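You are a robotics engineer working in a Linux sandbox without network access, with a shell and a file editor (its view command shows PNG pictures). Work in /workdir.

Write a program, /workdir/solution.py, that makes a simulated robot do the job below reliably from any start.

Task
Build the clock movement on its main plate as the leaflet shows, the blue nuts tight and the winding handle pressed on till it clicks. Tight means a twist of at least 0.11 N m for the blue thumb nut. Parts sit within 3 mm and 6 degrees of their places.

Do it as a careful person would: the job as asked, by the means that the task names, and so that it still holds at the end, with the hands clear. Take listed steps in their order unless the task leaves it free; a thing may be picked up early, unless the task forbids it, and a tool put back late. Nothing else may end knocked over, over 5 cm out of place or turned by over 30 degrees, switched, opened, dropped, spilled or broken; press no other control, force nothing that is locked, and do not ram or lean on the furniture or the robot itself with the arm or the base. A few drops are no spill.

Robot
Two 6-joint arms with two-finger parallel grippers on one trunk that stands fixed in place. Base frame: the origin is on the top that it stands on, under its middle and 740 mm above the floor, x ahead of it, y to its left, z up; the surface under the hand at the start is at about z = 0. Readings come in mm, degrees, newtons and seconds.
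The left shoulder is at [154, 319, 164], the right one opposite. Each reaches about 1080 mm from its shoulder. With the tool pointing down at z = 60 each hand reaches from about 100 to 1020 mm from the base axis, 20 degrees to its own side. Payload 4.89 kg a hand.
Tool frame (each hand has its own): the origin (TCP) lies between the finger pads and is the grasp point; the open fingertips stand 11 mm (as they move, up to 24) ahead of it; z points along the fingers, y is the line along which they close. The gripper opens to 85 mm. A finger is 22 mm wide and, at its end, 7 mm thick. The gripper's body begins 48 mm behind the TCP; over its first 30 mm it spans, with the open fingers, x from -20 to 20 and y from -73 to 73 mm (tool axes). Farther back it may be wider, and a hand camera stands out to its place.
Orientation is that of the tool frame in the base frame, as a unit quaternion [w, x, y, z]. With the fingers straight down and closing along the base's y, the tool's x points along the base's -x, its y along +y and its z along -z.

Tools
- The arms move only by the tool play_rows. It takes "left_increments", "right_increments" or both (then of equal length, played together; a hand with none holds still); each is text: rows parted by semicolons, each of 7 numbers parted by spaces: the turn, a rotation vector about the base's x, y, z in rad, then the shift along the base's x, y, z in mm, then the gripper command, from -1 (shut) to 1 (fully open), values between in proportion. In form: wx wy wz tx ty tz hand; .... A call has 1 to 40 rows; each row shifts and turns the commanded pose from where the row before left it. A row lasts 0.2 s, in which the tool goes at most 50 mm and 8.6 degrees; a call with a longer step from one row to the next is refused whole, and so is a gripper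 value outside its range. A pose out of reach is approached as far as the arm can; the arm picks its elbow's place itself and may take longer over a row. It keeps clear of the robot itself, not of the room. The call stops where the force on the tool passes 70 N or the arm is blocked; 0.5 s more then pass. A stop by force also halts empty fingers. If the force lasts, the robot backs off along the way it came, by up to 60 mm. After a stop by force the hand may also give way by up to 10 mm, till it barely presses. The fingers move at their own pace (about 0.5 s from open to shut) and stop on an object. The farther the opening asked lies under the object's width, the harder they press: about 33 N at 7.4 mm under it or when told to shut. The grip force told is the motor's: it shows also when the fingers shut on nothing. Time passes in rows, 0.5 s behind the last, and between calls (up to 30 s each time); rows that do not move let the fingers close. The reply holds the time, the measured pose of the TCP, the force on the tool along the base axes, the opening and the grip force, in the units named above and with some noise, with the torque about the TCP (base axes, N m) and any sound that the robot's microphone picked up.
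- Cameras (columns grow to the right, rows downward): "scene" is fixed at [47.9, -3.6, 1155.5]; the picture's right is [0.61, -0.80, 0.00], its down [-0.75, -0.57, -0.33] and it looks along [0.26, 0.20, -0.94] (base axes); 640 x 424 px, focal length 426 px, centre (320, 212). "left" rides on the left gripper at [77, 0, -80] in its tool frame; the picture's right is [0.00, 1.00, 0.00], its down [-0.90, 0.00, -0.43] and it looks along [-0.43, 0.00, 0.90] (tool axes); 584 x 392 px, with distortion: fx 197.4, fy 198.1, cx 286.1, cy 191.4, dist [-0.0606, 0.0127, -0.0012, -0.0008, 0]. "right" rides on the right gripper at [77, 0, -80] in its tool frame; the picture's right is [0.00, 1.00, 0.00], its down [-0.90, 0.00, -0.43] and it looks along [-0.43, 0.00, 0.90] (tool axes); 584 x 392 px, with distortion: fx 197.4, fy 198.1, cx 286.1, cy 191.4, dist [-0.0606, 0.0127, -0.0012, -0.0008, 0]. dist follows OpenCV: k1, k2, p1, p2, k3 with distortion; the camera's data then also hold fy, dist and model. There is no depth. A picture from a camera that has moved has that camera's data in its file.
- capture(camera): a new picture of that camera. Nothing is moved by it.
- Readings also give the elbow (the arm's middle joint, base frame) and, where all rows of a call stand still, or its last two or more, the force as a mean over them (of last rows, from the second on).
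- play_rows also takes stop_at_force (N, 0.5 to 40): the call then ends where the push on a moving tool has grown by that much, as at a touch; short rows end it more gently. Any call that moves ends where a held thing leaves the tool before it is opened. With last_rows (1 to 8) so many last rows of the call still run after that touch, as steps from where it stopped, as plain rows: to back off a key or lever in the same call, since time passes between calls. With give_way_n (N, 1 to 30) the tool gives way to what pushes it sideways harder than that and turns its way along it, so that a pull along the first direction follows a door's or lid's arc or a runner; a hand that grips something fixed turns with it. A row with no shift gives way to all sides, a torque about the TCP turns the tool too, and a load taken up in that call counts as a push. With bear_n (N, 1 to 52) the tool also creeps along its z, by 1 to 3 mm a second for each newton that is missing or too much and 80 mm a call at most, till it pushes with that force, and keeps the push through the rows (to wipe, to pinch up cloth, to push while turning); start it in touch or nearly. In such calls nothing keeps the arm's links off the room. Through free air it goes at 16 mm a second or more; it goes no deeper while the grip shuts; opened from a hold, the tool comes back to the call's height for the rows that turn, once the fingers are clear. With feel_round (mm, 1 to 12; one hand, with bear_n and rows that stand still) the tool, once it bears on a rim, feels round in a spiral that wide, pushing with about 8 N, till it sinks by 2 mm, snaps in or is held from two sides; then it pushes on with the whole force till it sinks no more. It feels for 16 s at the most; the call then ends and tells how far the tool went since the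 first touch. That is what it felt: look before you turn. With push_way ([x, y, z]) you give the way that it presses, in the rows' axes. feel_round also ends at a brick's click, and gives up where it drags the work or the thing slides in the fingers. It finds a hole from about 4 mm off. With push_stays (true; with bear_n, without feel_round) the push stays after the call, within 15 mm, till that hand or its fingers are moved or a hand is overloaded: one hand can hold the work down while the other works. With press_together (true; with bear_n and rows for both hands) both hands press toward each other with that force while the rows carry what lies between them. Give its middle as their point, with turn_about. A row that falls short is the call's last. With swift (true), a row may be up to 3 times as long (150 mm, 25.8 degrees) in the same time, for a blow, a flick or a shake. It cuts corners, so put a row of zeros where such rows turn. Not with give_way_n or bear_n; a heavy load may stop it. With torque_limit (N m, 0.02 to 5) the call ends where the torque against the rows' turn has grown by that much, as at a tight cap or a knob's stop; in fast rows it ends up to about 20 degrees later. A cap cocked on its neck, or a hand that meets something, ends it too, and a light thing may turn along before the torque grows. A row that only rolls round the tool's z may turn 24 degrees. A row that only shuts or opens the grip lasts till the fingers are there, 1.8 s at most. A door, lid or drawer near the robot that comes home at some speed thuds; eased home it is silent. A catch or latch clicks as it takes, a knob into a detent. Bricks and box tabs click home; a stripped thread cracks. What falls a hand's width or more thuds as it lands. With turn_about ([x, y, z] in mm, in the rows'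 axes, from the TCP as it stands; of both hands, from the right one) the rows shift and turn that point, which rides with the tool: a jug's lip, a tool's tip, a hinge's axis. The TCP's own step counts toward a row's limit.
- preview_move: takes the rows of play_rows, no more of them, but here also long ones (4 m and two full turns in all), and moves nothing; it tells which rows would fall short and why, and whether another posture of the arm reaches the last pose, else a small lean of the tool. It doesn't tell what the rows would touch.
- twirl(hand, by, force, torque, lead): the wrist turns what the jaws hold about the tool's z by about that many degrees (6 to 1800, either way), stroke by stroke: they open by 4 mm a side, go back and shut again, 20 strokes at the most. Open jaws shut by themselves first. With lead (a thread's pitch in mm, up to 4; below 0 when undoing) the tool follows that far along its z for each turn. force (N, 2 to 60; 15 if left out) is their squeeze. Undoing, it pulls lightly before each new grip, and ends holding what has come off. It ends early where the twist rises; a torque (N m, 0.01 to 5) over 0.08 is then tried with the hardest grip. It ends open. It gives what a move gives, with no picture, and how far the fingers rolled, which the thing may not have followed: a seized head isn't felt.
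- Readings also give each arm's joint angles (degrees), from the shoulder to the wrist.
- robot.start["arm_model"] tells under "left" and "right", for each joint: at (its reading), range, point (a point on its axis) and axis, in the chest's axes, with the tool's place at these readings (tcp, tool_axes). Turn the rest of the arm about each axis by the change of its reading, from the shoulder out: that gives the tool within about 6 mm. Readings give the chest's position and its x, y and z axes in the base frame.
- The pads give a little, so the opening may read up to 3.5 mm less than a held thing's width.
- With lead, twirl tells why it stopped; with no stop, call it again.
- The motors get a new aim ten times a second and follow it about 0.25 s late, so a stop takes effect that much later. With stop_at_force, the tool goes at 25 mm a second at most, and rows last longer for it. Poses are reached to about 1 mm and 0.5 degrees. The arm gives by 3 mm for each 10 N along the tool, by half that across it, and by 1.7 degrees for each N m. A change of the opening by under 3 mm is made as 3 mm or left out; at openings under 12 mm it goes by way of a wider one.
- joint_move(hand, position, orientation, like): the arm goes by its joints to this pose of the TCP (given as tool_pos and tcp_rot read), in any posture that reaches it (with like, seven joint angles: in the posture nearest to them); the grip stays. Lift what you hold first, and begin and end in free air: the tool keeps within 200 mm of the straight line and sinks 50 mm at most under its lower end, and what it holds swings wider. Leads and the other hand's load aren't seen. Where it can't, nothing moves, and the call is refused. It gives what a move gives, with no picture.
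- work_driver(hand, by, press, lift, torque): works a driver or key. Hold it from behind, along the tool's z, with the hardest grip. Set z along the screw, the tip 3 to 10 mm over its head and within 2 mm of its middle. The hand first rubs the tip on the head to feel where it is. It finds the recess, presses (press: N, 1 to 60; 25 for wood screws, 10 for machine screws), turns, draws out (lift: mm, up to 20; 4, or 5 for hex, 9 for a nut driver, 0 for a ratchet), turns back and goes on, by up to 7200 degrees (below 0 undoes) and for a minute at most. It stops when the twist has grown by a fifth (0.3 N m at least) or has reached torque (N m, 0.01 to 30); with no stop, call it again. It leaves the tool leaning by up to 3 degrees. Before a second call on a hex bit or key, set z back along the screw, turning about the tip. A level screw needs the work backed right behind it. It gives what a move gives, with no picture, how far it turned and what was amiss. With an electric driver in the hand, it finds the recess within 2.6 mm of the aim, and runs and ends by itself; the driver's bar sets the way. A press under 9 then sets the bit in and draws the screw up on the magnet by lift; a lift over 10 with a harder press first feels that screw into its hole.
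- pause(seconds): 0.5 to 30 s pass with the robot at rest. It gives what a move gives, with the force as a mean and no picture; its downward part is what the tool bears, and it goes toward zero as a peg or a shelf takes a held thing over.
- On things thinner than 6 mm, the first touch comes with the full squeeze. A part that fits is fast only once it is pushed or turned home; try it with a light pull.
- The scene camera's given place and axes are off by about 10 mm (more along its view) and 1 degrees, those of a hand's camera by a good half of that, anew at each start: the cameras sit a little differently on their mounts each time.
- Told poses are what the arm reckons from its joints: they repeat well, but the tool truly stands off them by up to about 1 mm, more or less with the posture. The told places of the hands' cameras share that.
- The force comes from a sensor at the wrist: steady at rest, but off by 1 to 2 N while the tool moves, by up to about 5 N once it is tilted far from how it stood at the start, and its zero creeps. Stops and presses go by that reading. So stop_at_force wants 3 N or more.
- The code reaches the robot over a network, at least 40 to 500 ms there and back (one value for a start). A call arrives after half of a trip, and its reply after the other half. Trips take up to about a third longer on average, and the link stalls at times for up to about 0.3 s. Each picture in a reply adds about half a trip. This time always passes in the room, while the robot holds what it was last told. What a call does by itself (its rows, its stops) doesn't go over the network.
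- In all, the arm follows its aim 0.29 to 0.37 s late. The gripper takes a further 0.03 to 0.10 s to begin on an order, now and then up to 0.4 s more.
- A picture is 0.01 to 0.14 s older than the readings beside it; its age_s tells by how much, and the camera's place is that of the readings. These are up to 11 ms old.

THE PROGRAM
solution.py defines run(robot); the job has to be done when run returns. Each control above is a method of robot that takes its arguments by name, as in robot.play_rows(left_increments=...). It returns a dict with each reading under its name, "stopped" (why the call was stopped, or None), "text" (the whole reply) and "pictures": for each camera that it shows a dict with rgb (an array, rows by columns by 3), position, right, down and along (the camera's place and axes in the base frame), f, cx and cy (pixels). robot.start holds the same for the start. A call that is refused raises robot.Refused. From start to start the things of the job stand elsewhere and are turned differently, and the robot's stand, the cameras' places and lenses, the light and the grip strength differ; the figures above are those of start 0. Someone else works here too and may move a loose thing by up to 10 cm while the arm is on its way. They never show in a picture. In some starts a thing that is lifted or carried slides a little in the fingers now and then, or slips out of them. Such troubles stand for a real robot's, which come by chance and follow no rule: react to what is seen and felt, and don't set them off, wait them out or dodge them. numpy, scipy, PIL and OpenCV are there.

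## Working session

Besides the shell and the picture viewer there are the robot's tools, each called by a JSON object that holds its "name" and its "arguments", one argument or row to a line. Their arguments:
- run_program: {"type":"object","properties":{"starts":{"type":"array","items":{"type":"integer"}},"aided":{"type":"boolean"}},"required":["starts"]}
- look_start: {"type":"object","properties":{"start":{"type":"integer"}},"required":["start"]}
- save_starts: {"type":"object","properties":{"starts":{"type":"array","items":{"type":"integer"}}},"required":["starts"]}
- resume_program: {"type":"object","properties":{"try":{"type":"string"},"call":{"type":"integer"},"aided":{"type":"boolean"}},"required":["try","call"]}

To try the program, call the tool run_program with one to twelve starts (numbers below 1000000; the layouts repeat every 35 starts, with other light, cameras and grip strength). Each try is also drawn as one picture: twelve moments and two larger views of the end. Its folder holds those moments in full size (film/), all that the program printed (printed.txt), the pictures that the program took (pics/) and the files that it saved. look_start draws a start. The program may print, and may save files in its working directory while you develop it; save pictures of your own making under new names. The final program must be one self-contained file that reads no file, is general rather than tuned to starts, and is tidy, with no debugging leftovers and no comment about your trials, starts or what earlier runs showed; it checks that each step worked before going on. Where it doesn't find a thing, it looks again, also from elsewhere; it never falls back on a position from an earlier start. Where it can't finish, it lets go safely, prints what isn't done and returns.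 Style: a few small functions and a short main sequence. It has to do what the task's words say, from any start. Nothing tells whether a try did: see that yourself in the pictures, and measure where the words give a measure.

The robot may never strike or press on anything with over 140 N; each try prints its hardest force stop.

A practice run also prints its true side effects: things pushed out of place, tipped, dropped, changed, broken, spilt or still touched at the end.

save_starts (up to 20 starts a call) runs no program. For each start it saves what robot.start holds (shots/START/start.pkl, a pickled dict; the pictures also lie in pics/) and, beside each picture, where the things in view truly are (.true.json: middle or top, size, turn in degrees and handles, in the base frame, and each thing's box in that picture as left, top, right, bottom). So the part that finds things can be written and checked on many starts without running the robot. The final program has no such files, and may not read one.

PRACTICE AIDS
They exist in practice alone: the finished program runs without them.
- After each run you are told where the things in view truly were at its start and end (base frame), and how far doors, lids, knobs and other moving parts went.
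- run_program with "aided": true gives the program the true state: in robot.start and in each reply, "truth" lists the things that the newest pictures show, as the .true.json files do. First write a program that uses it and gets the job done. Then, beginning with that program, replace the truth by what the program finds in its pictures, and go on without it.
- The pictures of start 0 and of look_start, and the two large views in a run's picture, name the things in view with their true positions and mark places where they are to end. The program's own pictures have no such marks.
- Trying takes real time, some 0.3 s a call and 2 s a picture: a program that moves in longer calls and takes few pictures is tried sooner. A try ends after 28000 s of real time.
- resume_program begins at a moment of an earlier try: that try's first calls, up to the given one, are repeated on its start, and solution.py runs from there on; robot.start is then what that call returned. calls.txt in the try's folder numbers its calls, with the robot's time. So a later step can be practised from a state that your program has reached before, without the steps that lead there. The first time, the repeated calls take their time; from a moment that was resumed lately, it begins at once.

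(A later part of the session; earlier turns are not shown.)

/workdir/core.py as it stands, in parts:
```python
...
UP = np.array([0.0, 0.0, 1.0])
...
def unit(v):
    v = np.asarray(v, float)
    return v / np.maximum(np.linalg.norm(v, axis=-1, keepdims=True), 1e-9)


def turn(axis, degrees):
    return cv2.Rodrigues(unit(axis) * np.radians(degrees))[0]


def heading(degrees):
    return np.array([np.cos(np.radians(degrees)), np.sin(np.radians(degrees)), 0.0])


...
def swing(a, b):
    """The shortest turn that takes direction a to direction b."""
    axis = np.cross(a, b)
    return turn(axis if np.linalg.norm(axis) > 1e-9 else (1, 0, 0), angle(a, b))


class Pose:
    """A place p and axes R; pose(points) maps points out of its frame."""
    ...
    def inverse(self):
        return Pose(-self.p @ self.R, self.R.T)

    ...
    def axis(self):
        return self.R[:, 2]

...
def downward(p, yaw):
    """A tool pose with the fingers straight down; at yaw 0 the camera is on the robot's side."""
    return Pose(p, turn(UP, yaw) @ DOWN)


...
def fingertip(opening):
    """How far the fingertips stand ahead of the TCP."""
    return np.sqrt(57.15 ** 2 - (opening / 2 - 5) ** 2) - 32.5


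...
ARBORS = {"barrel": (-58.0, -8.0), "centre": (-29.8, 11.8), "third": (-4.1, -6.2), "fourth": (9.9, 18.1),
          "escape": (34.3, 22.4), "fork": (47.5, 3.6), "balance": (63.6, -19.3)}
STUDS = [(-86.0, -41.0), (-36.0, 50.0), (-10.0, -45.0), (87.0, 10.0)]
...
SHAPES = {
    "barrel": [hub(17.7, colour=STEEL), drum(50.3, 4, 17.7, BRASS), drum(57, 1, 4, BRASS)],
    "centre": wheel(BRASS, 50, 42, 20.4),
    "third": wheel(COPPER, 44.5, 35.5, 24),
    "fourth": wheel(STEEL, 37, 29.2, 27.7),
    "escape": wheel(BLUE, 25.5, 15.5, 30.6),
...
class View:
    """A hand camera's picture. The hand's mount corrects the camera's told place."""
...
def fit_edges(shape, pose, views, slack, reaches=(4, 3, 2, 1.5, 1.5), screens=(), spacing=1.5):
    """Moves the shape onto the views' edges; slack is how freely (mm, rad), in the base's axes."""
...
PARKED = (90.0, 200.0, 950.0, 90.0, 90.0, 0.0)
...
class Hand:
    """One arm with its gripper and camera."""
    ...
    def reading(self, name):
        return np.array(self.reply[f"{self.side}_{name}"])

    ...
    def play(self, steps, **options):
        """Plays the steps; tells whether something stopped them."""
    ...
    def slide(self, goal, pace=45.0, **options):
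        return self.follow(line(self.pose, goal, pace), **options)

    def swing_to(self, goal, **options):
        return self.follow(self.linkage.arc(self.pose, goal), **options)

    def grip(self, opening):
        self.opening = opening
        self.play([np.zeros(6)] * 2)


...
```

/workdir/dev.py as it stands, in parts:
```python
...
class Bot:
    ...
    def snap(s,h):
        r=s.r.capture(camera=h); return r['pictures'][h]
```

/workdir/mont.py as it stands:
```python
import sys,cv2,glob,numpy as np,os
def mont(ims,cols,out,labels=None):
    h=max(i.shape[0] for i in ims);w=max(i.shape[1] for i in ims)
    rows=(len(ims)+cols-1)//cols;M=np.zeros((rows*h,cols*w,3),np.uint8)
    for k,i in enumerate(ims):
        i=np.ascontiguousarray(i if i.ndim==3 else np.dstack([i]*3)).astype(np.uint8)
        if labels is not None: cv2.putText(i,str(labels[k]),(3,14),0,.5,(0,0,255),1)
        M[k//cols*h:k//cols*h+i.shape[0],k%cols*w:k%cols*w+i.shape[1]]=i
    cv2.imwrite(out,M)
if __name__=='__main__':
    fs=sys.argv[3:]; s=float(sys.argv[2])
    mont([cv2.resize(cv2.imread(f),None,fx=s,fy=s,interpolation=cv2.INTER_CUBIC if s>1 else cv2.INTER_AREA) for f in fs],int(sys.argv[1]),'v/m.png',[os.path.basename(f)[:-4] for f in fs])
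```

{"name": "run_program", "arguments": {
  "starts": [0],
  "aided": true
}}

```text
start 0: the program ran to its end; ended at 110 s after 55 calls; force stops 0; side effects: mv centre is still touched; picture: runs/009_start0/film.png
truly, at the start (base frame, mm): mainspring barrel middle [126.0, 311.0, 21.0], turned -10.0 degrees; centre wheel middle [308.0, 314.0, 29.0], turned -37.0 degrees; third wheel middle [201.0, -23.0, 16.0], turned 137.0 degrees; escape wheel middle [341.0, 412.0, 21.0], turned 172.0 degrees; pallet fork middle [479.0, 290.0, 29.0], turned -92.0 degrees; balance wheel middle [402.0, 258.0, 29.0], turned -90.0 degrees; ratchet wheel middle [501.0, 347.0, 11.0], turned -103.0 degrees; barrel bridge middle [389.0, -183.0, 20.0], turned -82.0 degrees; train bridge middle [228.0, -228.0, 20.0], turned -82.0 degrees; brass pillar middle [310.0, -74.0, 22.0], turned 165.0 degrees; brass pillar middle [521.0, -36.0, 15.0], turned -40.0 degrees; brass pillar middle [372.0, 183.0, 22.0], turned 127.0 degrees; brass pillar middle [374.0, 107.0, 10.0], turned 65.0 degrees; blue thumb nut middle [386.0, 60.0, 7.0], turned 46.0 degrees; blue thumb nut middle [461.0, 27.0, 15.0], turned -76.0 degrees; blue thumb nut middle [156.0, 162.0, 7.0], turned 178.0 degrees
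truly, at the end (base frame, mm): mainspring barrel middle [126.0, 311.0, 21.0], turned -10.0 degrees; centre wheel middle [304.0, 100.0, 49.0], turned -67.0 degrees; third wheel middle [201.0, -23.0, 16.0], turned 137.0 degrees; fourth wheel middle [226.0, 394.0, 29.0], turned 165.0 degrees; escape wheel middle [341.0, 412.0, 21.0], turned 172.0 degrees; pallet fork middle [479.0, 290.0, 29.0], turned -92.0 degrees; balance wheel middle [402.0, 258.0, 29.0], turned -90.0 degrees; ratchet wheel middle [501.0, 347.0, 11.0], turned -103.0 degrees; barrel bridge middle [389.0, -183.0, 20.0], turned -82.0 degrees; train bridge middle [228.0, -228.0, 20.0], turned -82.0 degrees; brass pillar middle [310.0, -74.0, 22.0], turned 165.0 degrees; brass pillar middle [521.0, -36.0, 15.0], turned -40.0 degrees; brass pillar middle [372.0, 183.0, 22.0], turned 127.0 degrees; brass pillar middle [374.0, 107.0, 10.0], turned 65.0 degrees; blue thumb nut middle [386.0, 60.0, 7.0], turned 46.0 degrees; blue thumb nut middle [461.0, 27.0, 15.0], turned -76.0 degrees
r along as the tool got
   held [ 1.7  -0.22 53.73] [-0.03 -0.   -1.  ] [-0.3 -0.5 -0.3]
(1, 0) False [ -0.39   0.32 -18.2 ] [-2.2 -0.7  5.2] [ 0.06 -0.06  0.01] 11.5
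    True [ -1.29   0.42 -51.8 ] [-0.8 -0.1  2. ] [ 0.1  -0.02  0.02] 0], [0.0, 1.0, 0.0], [0.0, 0.0, 1.0]]
stopped in row 11 (right hand): the force on the tool changed by as much as was asked; the commanded pose now lies on the row's line, as far along as the tool got
   held [ 1.87  0.2  53.73] [-0.03 -0.01 -1.  ] [-0.4  0.  -0.3]
(0, 1) True [-0.19 -0.38 -6.6 ] [ 0.  -0.5 -0.2] [ 0.06 -0.06 -0.02] 11.5
   held [ 2.07 -0.15 53.61] [-0.03 -0.01 -1.  ] [-0.5  0.3 -0.5]
(-1.5, 0) False [  0.31   0.22 -19.4 ] [0.5 0.6 1.1] [ 0.01 -0.09  0.03] 11.5
    True [  0.91   0.52 -52.  ] [1.  0.5 1.8] [-0.01 -0.03  0.02] 0], [0.0, 1.0, 0.0], [0.0, 0.0, 1.0]]
stopped in row 11 (right hand): the force on the tool changed by as much as was asked; the commanded pose now lies on the row's line, as far along as the tool got
   held [ 1.48 -0.08 53.46] [-0.01 -0.01 -1.  ] [ 0.1  0.1 -0.1]
(0, -1.5) False [ -0.39   1.22 -19.2 ] [-2.1  2.9  1.4] [0.12 0.08 0.02] 11.5
   held [ 1.91  0.39 53.58] [-0.02 -0.02 -1.  ] [-0.1  0.1 -0.5]
(2.2, 0) True [ 0.21  0.12 -4.1 ] [-0.2  0.   1.1] [ 0.03 -0.08  0.01] 11.5
   held [ 1.98 -0.06 53.46] [-0.03 -0.   -1.  ] [-0.6 -0.2 -0.7]
(0, 2.2) True [-0.59 -0.38 -5.1 ] [-0.3 -0.5  0.4] [ 0.04 -0.07  0.01] 11.5
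   held [ 1.9  -1.02 53.5 ] [-0.03  0.01 -1.  ] [ 0.1 -0.5  0. ]
time: 109.2
left_tool_pos: [-73.5, 220.4, 706.9]
left_tcp_rot: [0.001, 0.708, 0.707, 0.0]
left_ft_force: [-0.2, 0.5, -0.6]
left_mean force: [-0.11, 0.15, -0.48]
left_torque: [-0.07, -0.04, -0.01]
left_grip_width: 85.1
left_gripper_force: 0.0
left_joint angles: [90.0, -6.7, 0.0, 29.0, 22.4, 90.1, -0.1]
left_elbow: [52.9, 469.9, 585.9]
right_tool_pos: [303.0, 100.2, 82.0]
right_tcp_rot: [-0.001, -0.003, 1.0, 0.002]
right_ft_force: [-0.5, 0.3, 1.8]
right_mean force: [-0.89, -0.13, 4.38]
right_torque: [-0.01, -0.11, 0.0]
right_grip_width: 11.5
right_gripper_force: 33.0
right_joint angles: [51.4, 20.2, 0.0, 107.4, 127.7, 89.8, 51.1]
right_elbow: [145.9, -300.9, 563.0]
right joints allow a turn about the tool's z of: [120.0, -220.0]
the right tool went since the first touch: [-3.4, -0.5, -48.1]
chest position: [0.1, 0.1, 164.1]
chest axes: [[1.0, 0.0, 0.0], [0.0, 1.0, 0.0], [0.0, 0.0, 1.0]]
stopped in row 3 (right hand): it sank and bears again, or is held from two sides; the commanded pose is now the measured one
```

```bash
cd /workdir && head -12 runs/009_start0/printed.txt; cat runs/009_start0/calls.txt | cut -c1-150 | head -60; ls runs/009_start0 runs/009_start0/pics; python3 mont.py 3 1 $(ls runs/009_start0/pics/*right.png | tail -9)
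```

```text
[291.26  69.89  -0.37] [  0.06   0.01 -90.06] [ 5.2  -0.84  1.49] [ 0.14 -0.26 -0.65]
[306.91 313.68   8.  ]
[306.8 313.5  63.1] 11.8
held [-0.04  0.04 55.1 ] [ 1.51  0.51 53.99]
plate [-0.26  0.1  -0.  ]
(0, 0) False [  0.21  -0.08 -20.9 ] [-0.2  0.1  0.1] [ 0.01 -0.02  0.01] 11.8
    True [ -0.49   0.22 -51.5 ] [-0.3  0.4  1.6] [ 0.03 -0.05  0.03] 0], [0.0, 1.0, 0.0], [0.0, 0.0, 1.0]]
stopped in row 11 (right hand): the force on the tool changed by as much as was asked; the commanded pose now lies on the row's line, as far along as the tool got
   held [ 1.7  -0.22 53.73] [-0.03 -0.   -1.  ] [-0.3 -0.5 -0.3]
(1, 0) False [ -0.39   0.32 -18.2 ] [-2.2 -0.7  5.2] [ 0.06 -0.06  0.01] 11.5
    True [ -1.29   0.42 -51.8 ] [-0.8 -0.1  2. ] [ 0.1  -0.02  0.02] 0], [0.0, 1.0, 0.0], [0.0, 0.0, 1.0]]
stopped in row 11 (right hand): the force on the tool changed by as much as was asked; the commanded pose now lies on the row's line, as far along as the tool got
1 6.3 s play_rows
2 8.6 s play_rows
3 9.0 s capture
4 12.8 s play_rows
5 13.2 s capture
6 19.2 s play_rows
7 19.7 s capture
8 22.9 s play_rows
9 23.3 s capture
10 25.8 s play_rows
11 26.1 s capture
12 28.6 s play_rows
13 29.0 s capture
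14 34.1 s play_rows
15 35.8 s play_rows
16 36.3 s capture
17 38.0 s play_rows
18 39.8 s play_rows
19 41.4 s play_rows
20 43.7 s play_rows
21 44.1 s capture
22 45.9 s play_rows
23 48.7 s play_rows
24 51.7 s play_rows
25 54.2 s play_rows
26 54.6 s capture
27 56.4 s play_rows
28 59.1 s play_rows
29 62.2 s play_rows
30 64.7 s play_rows
31 65.1 s capture
32 66.8 s play_rows
33 68.7 s play_rows
34 70.2 s play_rows
35 70.6 s capture
36 72.3 s play_rows
37 75.0 s play_rows
38 78.0 s play_rows
39 80.6 s play_rows
40 81.0 s capture
41 82.7 s play_rows
42 85.3 s play_rows
43 87.2 s play_rows
44 87.7 s capture
45 89.4 s play_rows
46 91.2 s play_rows
47 92.8 s play_rows
48 93.2 s capture
49 94.9 s play_rows
50 96.9 s play_rows
51 98.4 s play_rows
52 98.8 s capture
53 100.4 s play_rows
54 109.2 s play_rows
55 109.6 s capture
runs/009_start0:
calls.txt
film
film.png
pics
printed.txt
solution.py

runs/009_start0/pics:
000_left.json
000_left.png
000_right.json
000_right.png
000_scene.json
000_scene.png
004_right.json
004_right.png
007_right.json
007_right.png
010_right.json
010_right.png
012_right.json
012_right.png
015_right.json
015_right.png
017_right.json
017_right.png
021_right.json
021_right.png
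027_right.json
027_right.png
034_right.json
034_right.png
041_right.json
041_right.png
046_right.json
046_right.png
052_right.json
052_right.png
057_right.json
057_right.png
062_right.json
062_right.png
067_right.json
067_right.png
071_right.json
071_right.png
```

View /workdir/v/m.png

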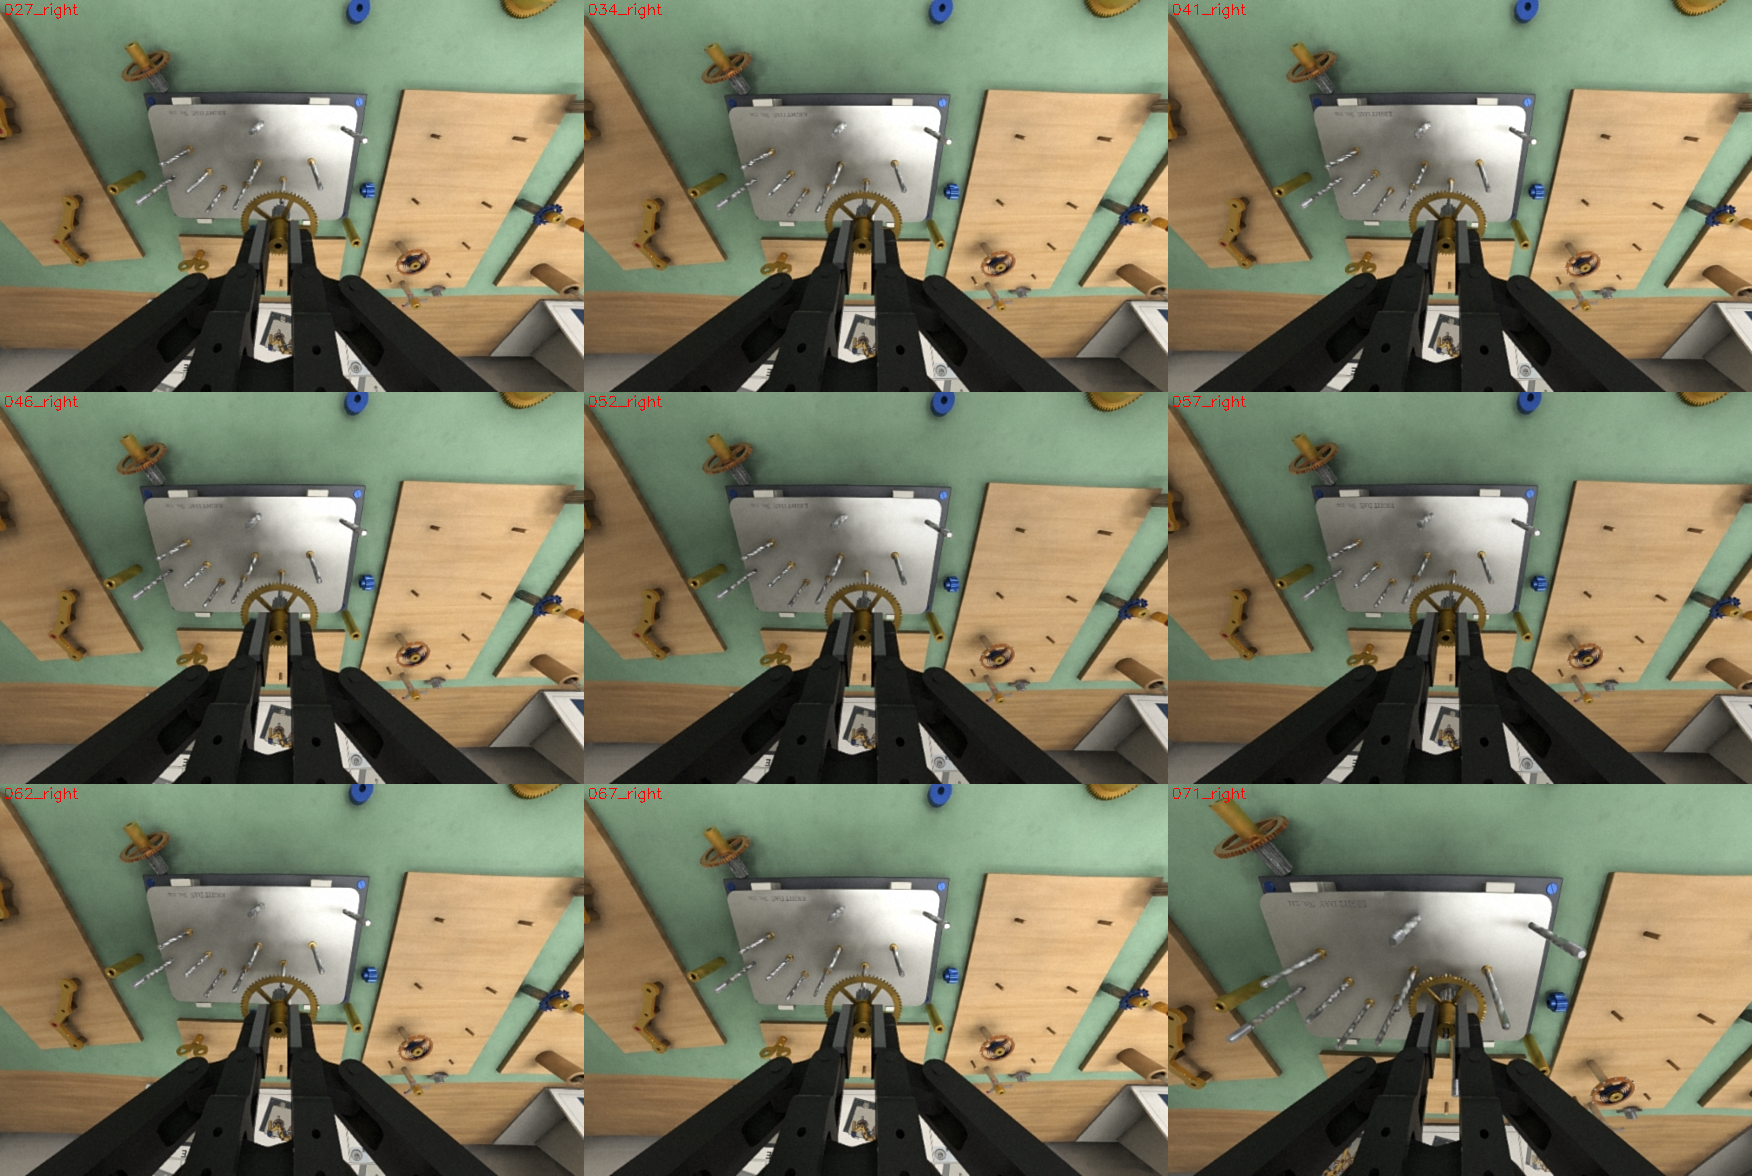

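```bash
cd /workdir
cat > solution.py <<'E'
import sys,time; sys.path.insert(0,'/workdir')
from core import *
np.set_printoptions(precision=2,suppress=True,linewidth=200)
FLAT=[3,3,.01,1e-4,1e-4,.1]
def run(robot):
    L,R=Hand(robot,'left'),Hand(robot,'right')
    look=lambda h:View(robot.capture(camera=h.side)['pictures'][h.side],h)
    L.swing_to(L.linkage.tool(PARKED))
    plate=Pose((291.26,69.89,0),turn(UP,-90.06)); R.mount=Pose((5.2,-.84,1.49),Rotation.from_rotvec([.14,-.26,-.65],degrees=True).as_matrix())
    def st(t): print(t,R.pose.p,R.reading('ft_force'),R.reading('torque'),R.width,R.reply['stopped'],[l for l in R.reply['text'].split('\n') if 'sound' in l or 'went' in l or 'roll' in l or 'click' in l])
    def up(): R.slide(Pose((*R.pose.p[:2],160),R.pose.R))
    def pick(name,pose,at,depth,width,yaw,sl=FLAT):
        R.opening=width+14
        def tool(pose):
            t=downward(pose(at),yaw); t=Pose(t.p,swing(UP,pose.axis)@t.R); return t+pose.axis*(fingertip(width)-depth)
        g=tool(pose); R.swing_to(Pose((*g.p[:2],160),g.R)); R.slide(g+pose.axis*(depth+12)); v=look(R)
        pose=fit_edges(SHAPES[name],pose,[v],sl); print(name,pose.p)
        g=tool(pose); R.slide(g+pose.axis*(depth+5)); R.slide(g,stop_at_force=6); R.grip(0); st('picked')
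        held=R.pose.inverse()@pose; R.slide(R.pose+pose.axis*20); up(); return held
    def put(held,goal,above,force=8):
        g=goal@held.inverse(); R.swing_to(Pose((*g.p[:2],160),g.R)); R.slide(g+UP*(above+3)); look(R)
        R.slide(g+UP*-3,pace=4,stop_at_force=force); st('put'); print('  short of seat',R.pose.p-g.p)
        return g
    def at(xy,z,held,yaw):
        p=plate((*xy,z)); return Pose(p,downward(p,yaw).R@held.R)
    def leave(w): R.grip(w); up()
    for p,s,yaw in [((310,-74),0,90),((371.7,183),1,90)]:
        held=pick('pillar',Pose((*p,0)),(0,0,44),12,11.7,yaw); put(held,at(STUDS[s],26,held,0),60); leave(22)
    pose=Pose((392.08,-241.78,18),turn(UP,-82)); a,b=np.array([*ARBORS['barrel'],4]),np.array([*ARBORS['centre'],4]); d=pose.R@(b-a)
    held=pick('barrel bridge',pose,(a+b)/2,7,10,np.degrees(np.arctan2(d[1],d[0])),[3,3,1,1e-3,1e-3,.1])
    put(held,plate+UP*70,22); look(R); leave(20)
    held=pick('nut',Pose((460.5,27,8)),(0,0,13),8,17.2,0); put(held,at(STUDS[0],74,held,0),12)
    for i in range(3):
        R.reply=robot.twirl(hand='right',by=1800,force=15,torque=0.15,lead=1.0); st('twirl'); print(R.reply['text'][-420:])
        if R.reply['stopped']: break
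    R.opening=R.width; look(R); up(); look(R)
E
echo
```

```text
(no output)
```

{"name": "run_program", "arguments": {
  "starts": [0],
  "aided": true
}}

```text
start 0: the program ran to its end; ended at 276 s after 62 calls; force stops 0; side effects: none; picture: runs/010_start0/film.png
truly, at the start (base frame, mm): mainspring barrel middle [126.0, 311.0, 21.0], turned -10.0 degrees; centre wheel middle [308.0, 314.0, 29.0], turned -37.0 degrees; third wheel middle [201.0, -23.0, 16.0], turned 137.0 degrees; escape wheel middle [341.0, 412.0, 21.0], turned 172.0 degrees; pallet fork middle [479.0, 290.0, 29.0], turned -92.0 degrees; balance wheel middle [402.0, 258.0, 29.0], turned -90.0 degrees; ratchet wheel middle [501.0, 347.0, 11.0], turned -103.0 degrees; barrel bridge middle [389.0, -183.0, 20.0], turned -82.0 degrees; train bridge middle [228.0, -228.0, 20.0], turned -82.0 degrees; brass pillar middle [310.0, -74.0, 22.0], turned 165.0 degrees; brass pillar middle [521.0, -36.0, 15.0], turned -40.0 degrees; brass pillar middle [372.0, 183.0, 22.0], turned 127.0 degrees; brass pillar middle [374.0, 107.0, 10.0], turned 65.0 degrees; blue thumb nut middle [386.0, 60.0, 7.0], turned 46.0 degrees; blue thumb nut middle [461.0, 27.0, 15.0], turned -76.0 degrees; blue thumb nut middle [156.0, 162.0, 7.0], turned 178.0 degrees
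truly, at the end (base frame, mm): mainspring barrel middle [126.0, 311.0, 21.0], turned -10.0 degrees; centre wheel middle [308.0, 314.0, 29.0], turned -37.0 degrees; third wheel middle [201.0, -23.0, 16.0], turned 137.0 degrees; fourth wheel middle [226.0, 394.0, 29.0], turned 165.0 degrees; escape wheel middle [341.0, 412.0, 21.0], turned 172.0 degrees; pallet fork middle [479.0, 290.0, 29.0], turned -92.0 degrees; balance wheel middle [402.0, 258.0, 29.0], turned -90.0 degrees; ratchet wheel middle [501.0, 347.0, 11.0], turned -103.0 degrees; barrel bridge middle [297.0, 129.0, 72.0], turned -90.0 degrees; train bridge middle [228.0, -228.0, 20.0], turned -82.0 degrees; brass pillar middle [251.0, 156.0, 48.0], turned 71.0 degrees; brass pillar middle [521.0, -36.0, 14.0], turned -40.0 degrees; brass pillar middle [342.0, 106.0, 48.0], turned 36.0 degrees; brass pillar middle [374.0, 107.0, 10.0], turned 65.0 degrees; blue thumb nut middle [386.0, 60.0, 7.0], turned 46.0 degrees; blue thumb nut middle [251.0, 156.0, 81.0], turned -145.0 degrees
 by as much as was asked; the commanded pose now lies on the row's line, as far along as the tool got []
  short of seat [ 0.01  0.56 -0.2 ]
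barrel bridge [ 391.89 -241.92   17.75]
picked [ 387.6 -198.    39.6] [-0.6 -0.1  0.8] [ 0.   -0.1   0.02] 10.0 None []
put [293.7 114.2  91.5] [-0.3  0.6  1.1] [ 0.01 -0.08  0.04] 10.0 stopped in row 9 (right hand): the force on the tool changed by as much as was asked; the commanded pose now lies on the row's line, as far along as the tool got []
  short of seat [ 0.36  0.23 -0.35]
nut [460.32  26.66   8.  ]
picked [459.7  27.   37.3] [-0.2 -0.2  1.6] [ 0.02 -0.02  0.03] 17.8 None []
put [250.2 156.5 112.9] [-0.4 -0.2  1.4] [ 0.05 -0.05  0.02] 17.0 stopped in row 4 (right hand): the force on the tool changed by as much as was asked; the commanded pose now lies on the row's line, as far along as the tool got []
  short of seat [0.53 0.17 9.6 ]
twirl [251.2 157.  111.1] [-0.1 -0.2  0.3] [ 0.04 -0.02  0.01] 26.3 None ['fingers rolled: 990.0']
_tcp_rot: [0.0, 0.706, 0.708, -0.006]
right_ft_force: [-0.1, -0.2, 0.3]
right_mean force: [0.07, 0.0, 0.53]
right_torque: [0.04, -0.02, 0.01]
right_grip_width: 26.3
right_gripper_force: 0.1
right_joint angles: [58.9, 22.2, 0.0, 99.0, 120.5, 89.8, 148.7]
right_elbow: [137.0, -279.0, 558.0]
chest position: [0.1, 0.1, 164.1]
chest axes: [[1.0, 0.0, 0.0], [0.0, 1.0, 0.0], [0.0, 0.0, 1.0]]
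fingers rolled: 990.0
strokes: 7
twirl [251.  156.3 109.2] [-0.6 -0.5  0.7] [ 0.07 -0.09  0.  ] 26.3 None ['fingers rolled: 900.0']
p_rot: [-0.002, 0.704, 0.71, -0.002]
right_ft_force: [-0.6, -0.5, 0.7]
right_mean force: [-0.54, -0.52, 0.9]
right_torque: [0.07, -0.09, 0.0]
right_grip_width: 26.3
right_gripper_force: 0.0
right_joint angles: [58.8, 22.0, 0.0, 99.8, 121.7, 89.7, 148.2]
right_elbow: [136.9, -280.0, 558.1]
chest position: [0.1, 0.1, 164.1]
chest axes: [[1.0, 0.0, 0.0], [0.0, 1.0, 0.0], [0.0, 0.0, 1.0]]
fingers rolled: 900.0
strokes: 6
twirl [251.1 156.2 108.7] [-0.1 -0.2  0.8] [0.02 0.   0.02] 26.6 the twist at the wrist rose to the torque asked for ['fingers rolled: 302.0']
 -0.2, 0.8]
right_mean force: [-0.07, 0.02, 0.79]
right_torque: [0.02, 0.0, 0.02]
right_grip_width: 26.6
right_gripper_force: 0.1
right_joint angles: [58.6, 22.1, 0.0, 99.7, 121.5, 89.3, 71.2]
right_elbow: [136.9, -280.0, 558.1]
chest position: [0.1, 0.1, 164.1]
chest axes: [[1.0, 0.0, 0.0], [0.0, 1.0, 0.0], [0.0, 0.0, 1.0]]
fingers rolled: 302.0
strokes: 4
stopped: the twist at the wrist rose to the torque asked for
```

```bash
cd /workdir && head -8 runs/010_start0/printed.txt | cut -c1-200; tail -12 runs/010_start0/calls.txt; python3 mont.py 3 1 $(ls runs/010_start0/pics/*right.png | tail -9)
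```

```text
pillar [309.29 -74.29  -0.  ]
picked [309.  -74.1  57.2] [-0.2  0.1  1. ] [-0.04 -0.04  0.01] 11.5 None []
put [250.8 155.8  83.5] [0.8 1.  1.6] [-0.03  0.02  0.01] 11.5 stopped in row 18 (right hand): the force on the tool changed by as much as was asked; the commanded pose now lies on the row's line, as 
  short of seat [ 0.83 -0.5   0.3 ]
pillar [371.72 182.75  -0.  ]
picked [371.5 182.7  56.7] [-0.3 -0.3  1.1] [ 0.03 -0.03  0.02] 12.6 None []
put [341.5 106.7  82.5] [-0.9 -0.1  1.8] [ 0.07 -0.12  0.01] 12.6 stopped in row 18 (right hand): the force on the tool changed by as much as was asked; the commanded pose now lies on the row's line, 
  short of seat [ 0.01  0.56 -0.2 ]
51 101.2 s play_rows
52 103.1 s play_rows
53 105.5 s play_rows
54 107.1 s play_rows
55 107.5 s capture
56 109.4 s play_rows
57 177.2 s twirl
58 237.7 s twirl
59 273.4 s twirl
60 273.8 s capture
61 275.6 s play_rows
62 276.1 s capture
```

View /workdir/v/m.png

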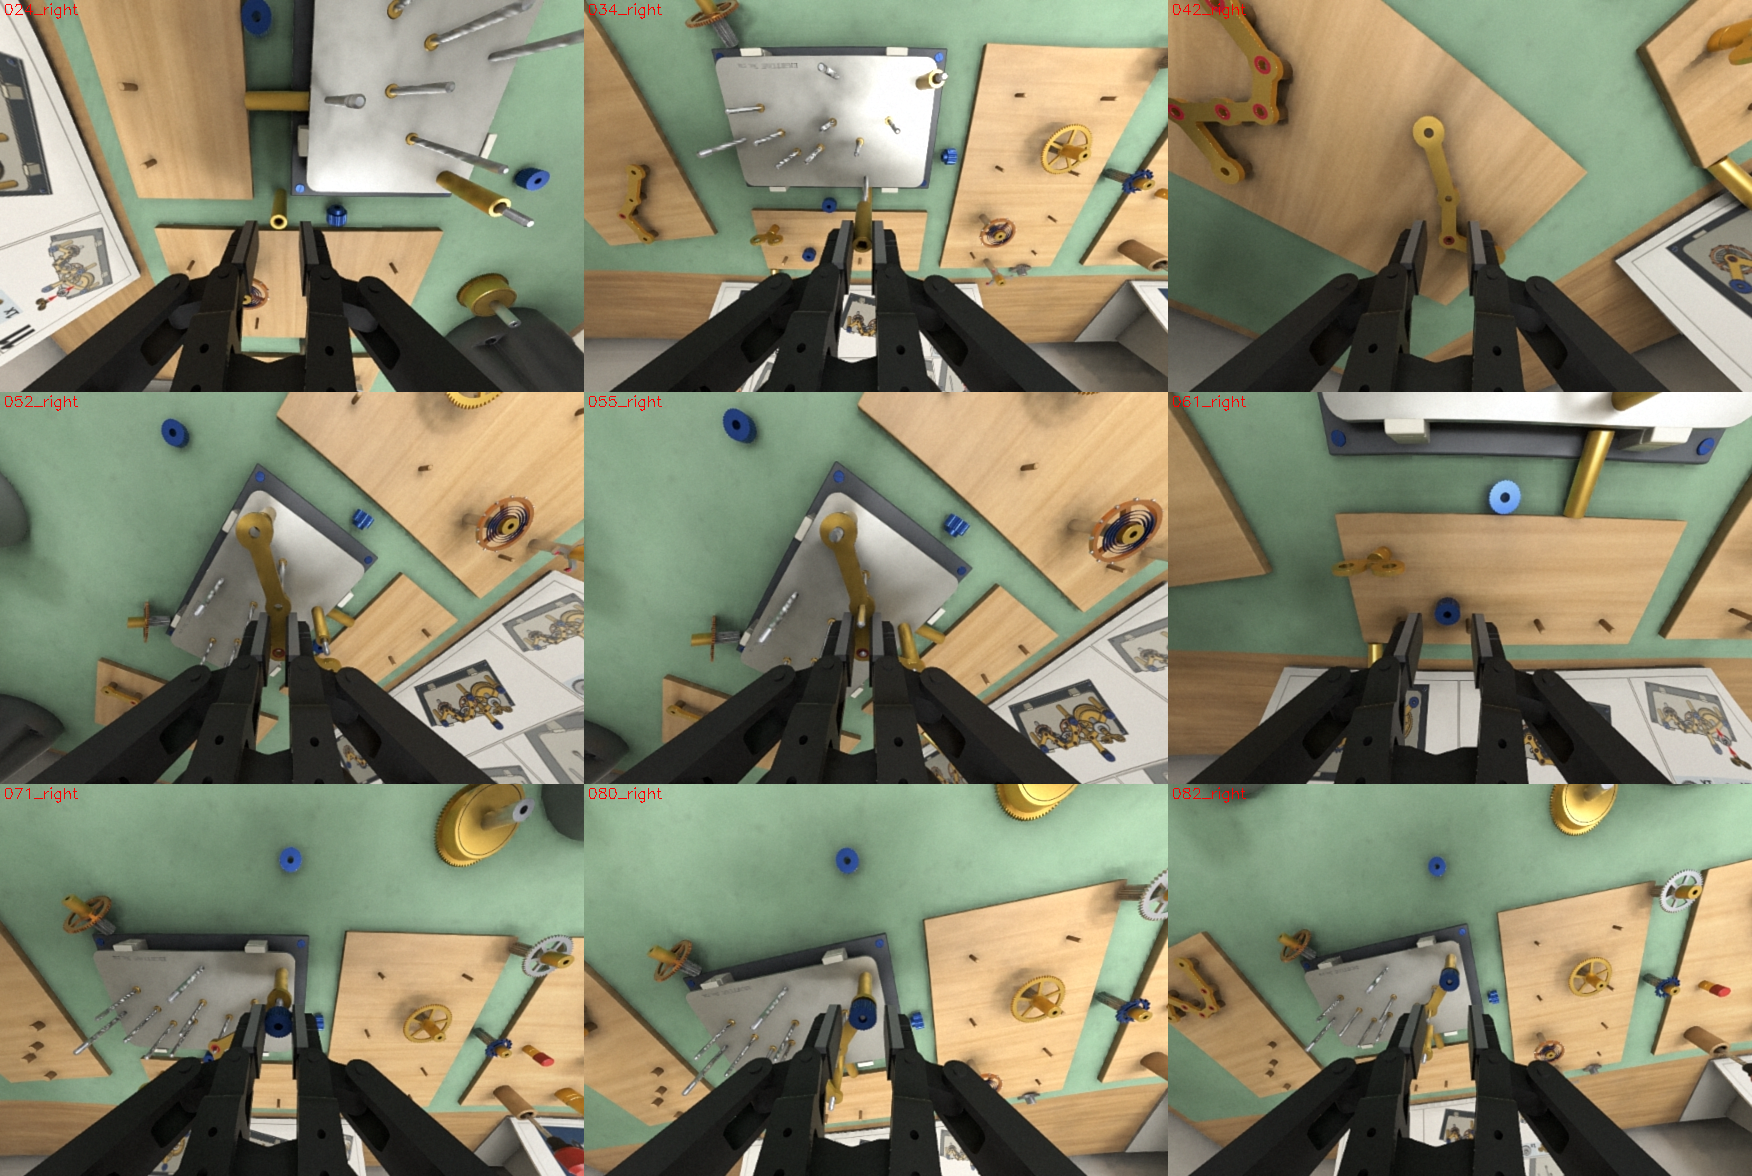

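```bash
cd /workdir && python3 - <<'E'
s=open('solution.py').read()
head=s[:s.index("    for p,s,yaw in")].replace("    L.swing_to(L.linkage.tool(PARKED))\n","")
open('solution.py','w').write(head+'''    R.opening=26
    held=pick('nut',Pose((156,162,0)),(0,0,13),8,17.2,0); put(held,at(STUDS[1],74,held,0),12)
    for i in range(4):
        R.reply=robot.twirl(hand='right',by=900,force=15,torque=0.15,lead=1.5); st('twirl'); print(R.reply['text'].split('chest axes')[1][55:],R.reply['time'])
        if R.reply['stopped']: break
    R.opening=R.width; look(R); up()
    a=unit(np.array([501,347,11])-(497.82,346.86,7.4)); a=heading(2)*np.sin(np.radians(25.5))+UP*np.cos(np.radians(25.5))
    held=pick('ratchet',Pose((497.8,346.9,7.0),swing(UP,a)),(0,0,11),6.5,12.5,0,[2,2,1,.03,.03,1e-3]); put(held,at(ARBORS['barrel'],74,held,90),19); look(R); leave(20)
    held=pick('handle',Pose((421.4,-15.9,8),turn(UP,90)),(0,0,35),14,3,90); 
    g=put(held,Pose(plate((*ARBORS['barrel'],85)),plate.R) if (plate.R@held.R.T)[0,0]*R.pose.R[0,0]+(plate.R@held.R.T)[1,0]*R.pose.R[1,0]>0 else Pose(plate((*ARBORS['barrel'],85)),plate.R@turn(UP,180)),10); look(R)
    for f in (15,25,35,45):
        R.play([np.zeros(6)]*5,bear_n=f); st(f); print(R.pose.p-g.p,R.reply['text'].split('chest axes')[1][55:])
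    look(R); leave(20); look(R)
''')
E
echo
```

```text
(no output)
```

{"name": "resume_program", "arguments": {
  "try": "010_start0",
  "call": 62,
  "aided": true
}}

```text
start 0: the program ran to its end; ended at 515 s after 53 calls; force stops 0; side effects: none; picture: runs/011_start0/film.png
truly, at the start (base frame, mm): mainspring barrel middle [126.0, 311.0, 21.0], turned -10.0 degrees; centre wheel middle [308.0, 314.0, 29.0], turned -37.0 degrees; third wheel middle [201.0, -23.0, 16.0], turned 137.0 degrees; escape wheel middle [341.0, 412.0, 21.0], turned 172.0 degrees; pallet fork middle [479.0, 290.0, 29.0], turned -92.0 degrees; balance wheel middle [402.0, 258.0, 29.0], turned -90.0 degrees; ratchet wheel middle [501.0, 347.0, 11.0], turned -103.0 degrees; barrel bridge middle [389.0, -183.0, 20.0], turned -82.0 degrees; train bridge middle [228.0, -228.0, 20.0], turned -82.0 degrees; brass pillar middle [310.0, -74.0, 22.0], turned 165.0 degrees; brass pillar middle [521.0, -36.0, 15.0], turned -40.0 degrees; brass pillar middle [372.0, 183.0, 22.0], turned 127.0 degrees; brass pillar middle [374.0, 107.0, 10.0], turned 65.0 degrees; blue thumb nut middle [386.0, 60.0, 7.0], turned 46.0 degrees; blue thumb nut middle [461.0, 27.0, 15.0], turned -76.0 degrees; blue thumb nut middle [156.0, 162.0, 7.0], turned 178.0 degrees
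truly, at the end (base frame, mm): mainspring barrel middle [126.0, 311.0, 21.0], turned -10.0 degrees; centre wheel middle [308.0, 314.0, 29.0], turned -37.0 degrees; third wheel middle [201.0, -23.0, 16.0], turned 137.0 degrees; fourth wheel middle [226.0, 394.0, 29.0], turned 165.0 degrees; escape wheel middle [341.0, 412.0, 21.0], turned 172.0 degrees; pallet fork middle [479.0, 290.0, 29.0], turned -92.0 degrees; balance wheel middle [402.0, 258.0, 29.0], turned -90.0 degrees; ratchet wheel middle [501.0, 347.0, 11.0], turned -103.0 degrees; barrel bridge middle [297.0, 129.0, 72.0], turned -90.0 degrees; train bridge middle [228.0, -228.0, 20.0], turned -82.0 degrees; brass pillar middle [251.0, 156.0, 48.0], turned 71.0 degrees; brass pillar middle [521.0, -36.0, 14.0], turned -40.0 degrees; brass pillar middle [342.0, 106.0, 48.0], turned 36.0 degrees; brass pillar middle [374.0, 107.0, 10.0], turned 65.0 degrees; blue thumb nut middle [386.0, 60.0, 7.0], turned 46.0 degrees; blue thumb nut middle [251.0, 156.0, 81.0], turned -145.0 degrees
nut [154.74 161.97   0.  ]
picked [154.  162.5  29.1] [-0.2 -0.4  1.5] [ 0.06 -0.02  0.01] 17.0 None []
put [340.3 106.3 108. ] [-0.3 -0.2  1.5] [ 0.05 -0.11 -0.01] 17.0 stopped in row 5 (right hand): the force on the tool changed by as much as was asked; the commanded pose now lies on the row's line, as far along as the tool got []
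  short of seat [-0.5  -0.19  4.9 ]
twirl [341.9 106.3 104.8] [ 0.  -0.6  0.8] [ 0.07 -0.02  0.01] 26.3 None ['fingers rolled: 900.0']
ingers rolled: 900.0
strokes: 7 357.6
twirl [342.  106.2 101.2] [-0.1 -0.6  0.5] [ 0.08 -0.03  0.  ] 26.3 None ['fingers rolled: 900.0']
ingers rolled: 900.0
strokes: 7 419.1
twirl [342.1 106.2  98.9] [-0.2 -0.7  0.6] [ 0.08 -0.04  0.  ] 26.3 the twist at the wrist rose to the torque asked for ['fingers rolled: 325.0']
ingers rolled: 325.0
strokes: 5
stopped: the twist at the wrist rose to the torque asked for 455.4
ratchet [497.58 346.74   6.99]
picked [483.  310.2 131.2] [-1.2 -1.9  0.5] [ 0.25 -0.21 -0.06] 0.0 None []
put [309.5  63.9 181.3] [-0.2 -1.2  1.7] [ 0.16 -0.03  0.02] 0.0 None []
  short of seat [ 0.22  0.77 -2.74]
handle [421.58 -17.21   8.  ]
picked [421.7 -17.6  54. ] [ 0.  -1.   3.4] [ 0.11 -0.03  0.02] 3.0 None []
put [284.1 126.6 131.5] [ 0.9 -0.4 -8.2] [ 0.   -0.14  0.01] 3.0 stopped in row 5 (right hand): the force on the tool changed by as much as was asked; the commanded pose now lies on the row's line, as far along as the tool got []
  short of seat [ 0.66 -0.9   0.5 ]
15 [284.1 126.5 131.5] [-4.  -7.4 14.7] [-0.07 -0.01  0.01] 3.0 None []
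[ 0.66 -1.    0.5 ] .0001, 1.0]]
25 [284.1 126.5 131.5] [-5.4 -9.5 23.2] [-0.14  0.02  0.01] 3.0 None []
[ 0.66 -1.    0.5 ] .0001, 1.0]]
35 [284.  127.7 126. ] [-4.9 -6.2 29.4] [ 0.01  0.08 -0.01] 3.0 None []
[ 0.56  0.2  -5.  ] .0001, 1.0]]
45 [284.  127.7 126. ] [-6.9 -9.6 44.1] [-0.13  0.18 -0.01] 3.0 None []
[ 0.56  0.2  -5.  ] .0002, 1.0]]
```

```bash
cd /workdir && cat runs/011_start0/calls.txt | tail -42 | tr '\n' ';'; python3 mont.py 3 1 $(ls runs/011_start0/pics/*right.png | tail -9); tail -12 runs/011_start0/printed.txt | cut -c1-250
```

```text
74 295.3 s play_rows;75 357.6 s twirl;76 419.1 s twirl;77 455.4 s twirl;78 455.8 s capture;79 457.7 s play_rows;80 460.6 s play_rows;81 461.8 s play_rows;82 462.2 s capture;83 463.7 s play_rows;84 465.3 s play_rows;85 467.0 s play_rows;86 468.3 s play_rows;87 469.6 s play_rows;88 473.0 s play_rows;89 474.7 s play_rows;90 475.2 s capture;91 478.0 s play_rows;92 478.4 s capture;93 480.3 s play_rows;94 481.7 s play_rows;95 483.7 s play_rows;96 485.4 s play_rows;97 485.9 s capture;98 487.6 s play_rows;99 489.7 s play_rows;100 491.4 s play_rows;101 492.9 s play_rows;102 494.6 s play_rows;103 496.9 s play_rows;104 498.5 s play_rows;105 498.9 s capture;106 501.1 s play_rows;107 501.5 s capture;108 503.8 s play_rows;109 505.8 s play_rows;110 507.9 s play_rows;111 510.1 s play_rows;112 510.5 s capture;113 513.2 s play_rows;114 514.7 s play_rows;115 515.1 s capture;handle [421.58 -17.21   8.  ]
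picked [421.7 -17.6  54. ] [ 0.  -1.   3.4] [ 0.11 -0.03  0.02] 3.0 None []
put [284.1 126.6 131.5] [ 0.9 -0.4 -8.2] [ 0.   -0.14  0.01] 3.0 stopped in row 5 (right hand): the force on the tool changed by as much as was asked; the commanded pose now lies on the row's line, as far along as the tool got []
  short of seat [ 0.66 -0.9   0.5 ]
15 [284.1 126.5 131.5] [-4.  -7.4 14.7] [-0.07 -0.01  0.01] 3.0 None []
[ 0.66 -1.    0.5 ] .0001, 1.0]]
25 [284.1 126.5 131.5] [-5.4 -9.5 23.2] [-0.14  0.02  0.01] 3.0 None []
[ 0.66 -1.    0.5 ] .0001, 1.0]]
35 [284.  127.7 126. ] [-4.9 -6.2 29.4] [ 0.01  0.08 -0.01] 3.0 None []
[ 0.56  0.2  -5.  ] .0001, 1.0]]
45 [284.  127.7 126. ] [-6.9 -9.6 44.1] [-0.13  0.18 -0.01] 3.0 None []
[ 0.56  0.2  -5.  ] .0002, 1.0]]
```

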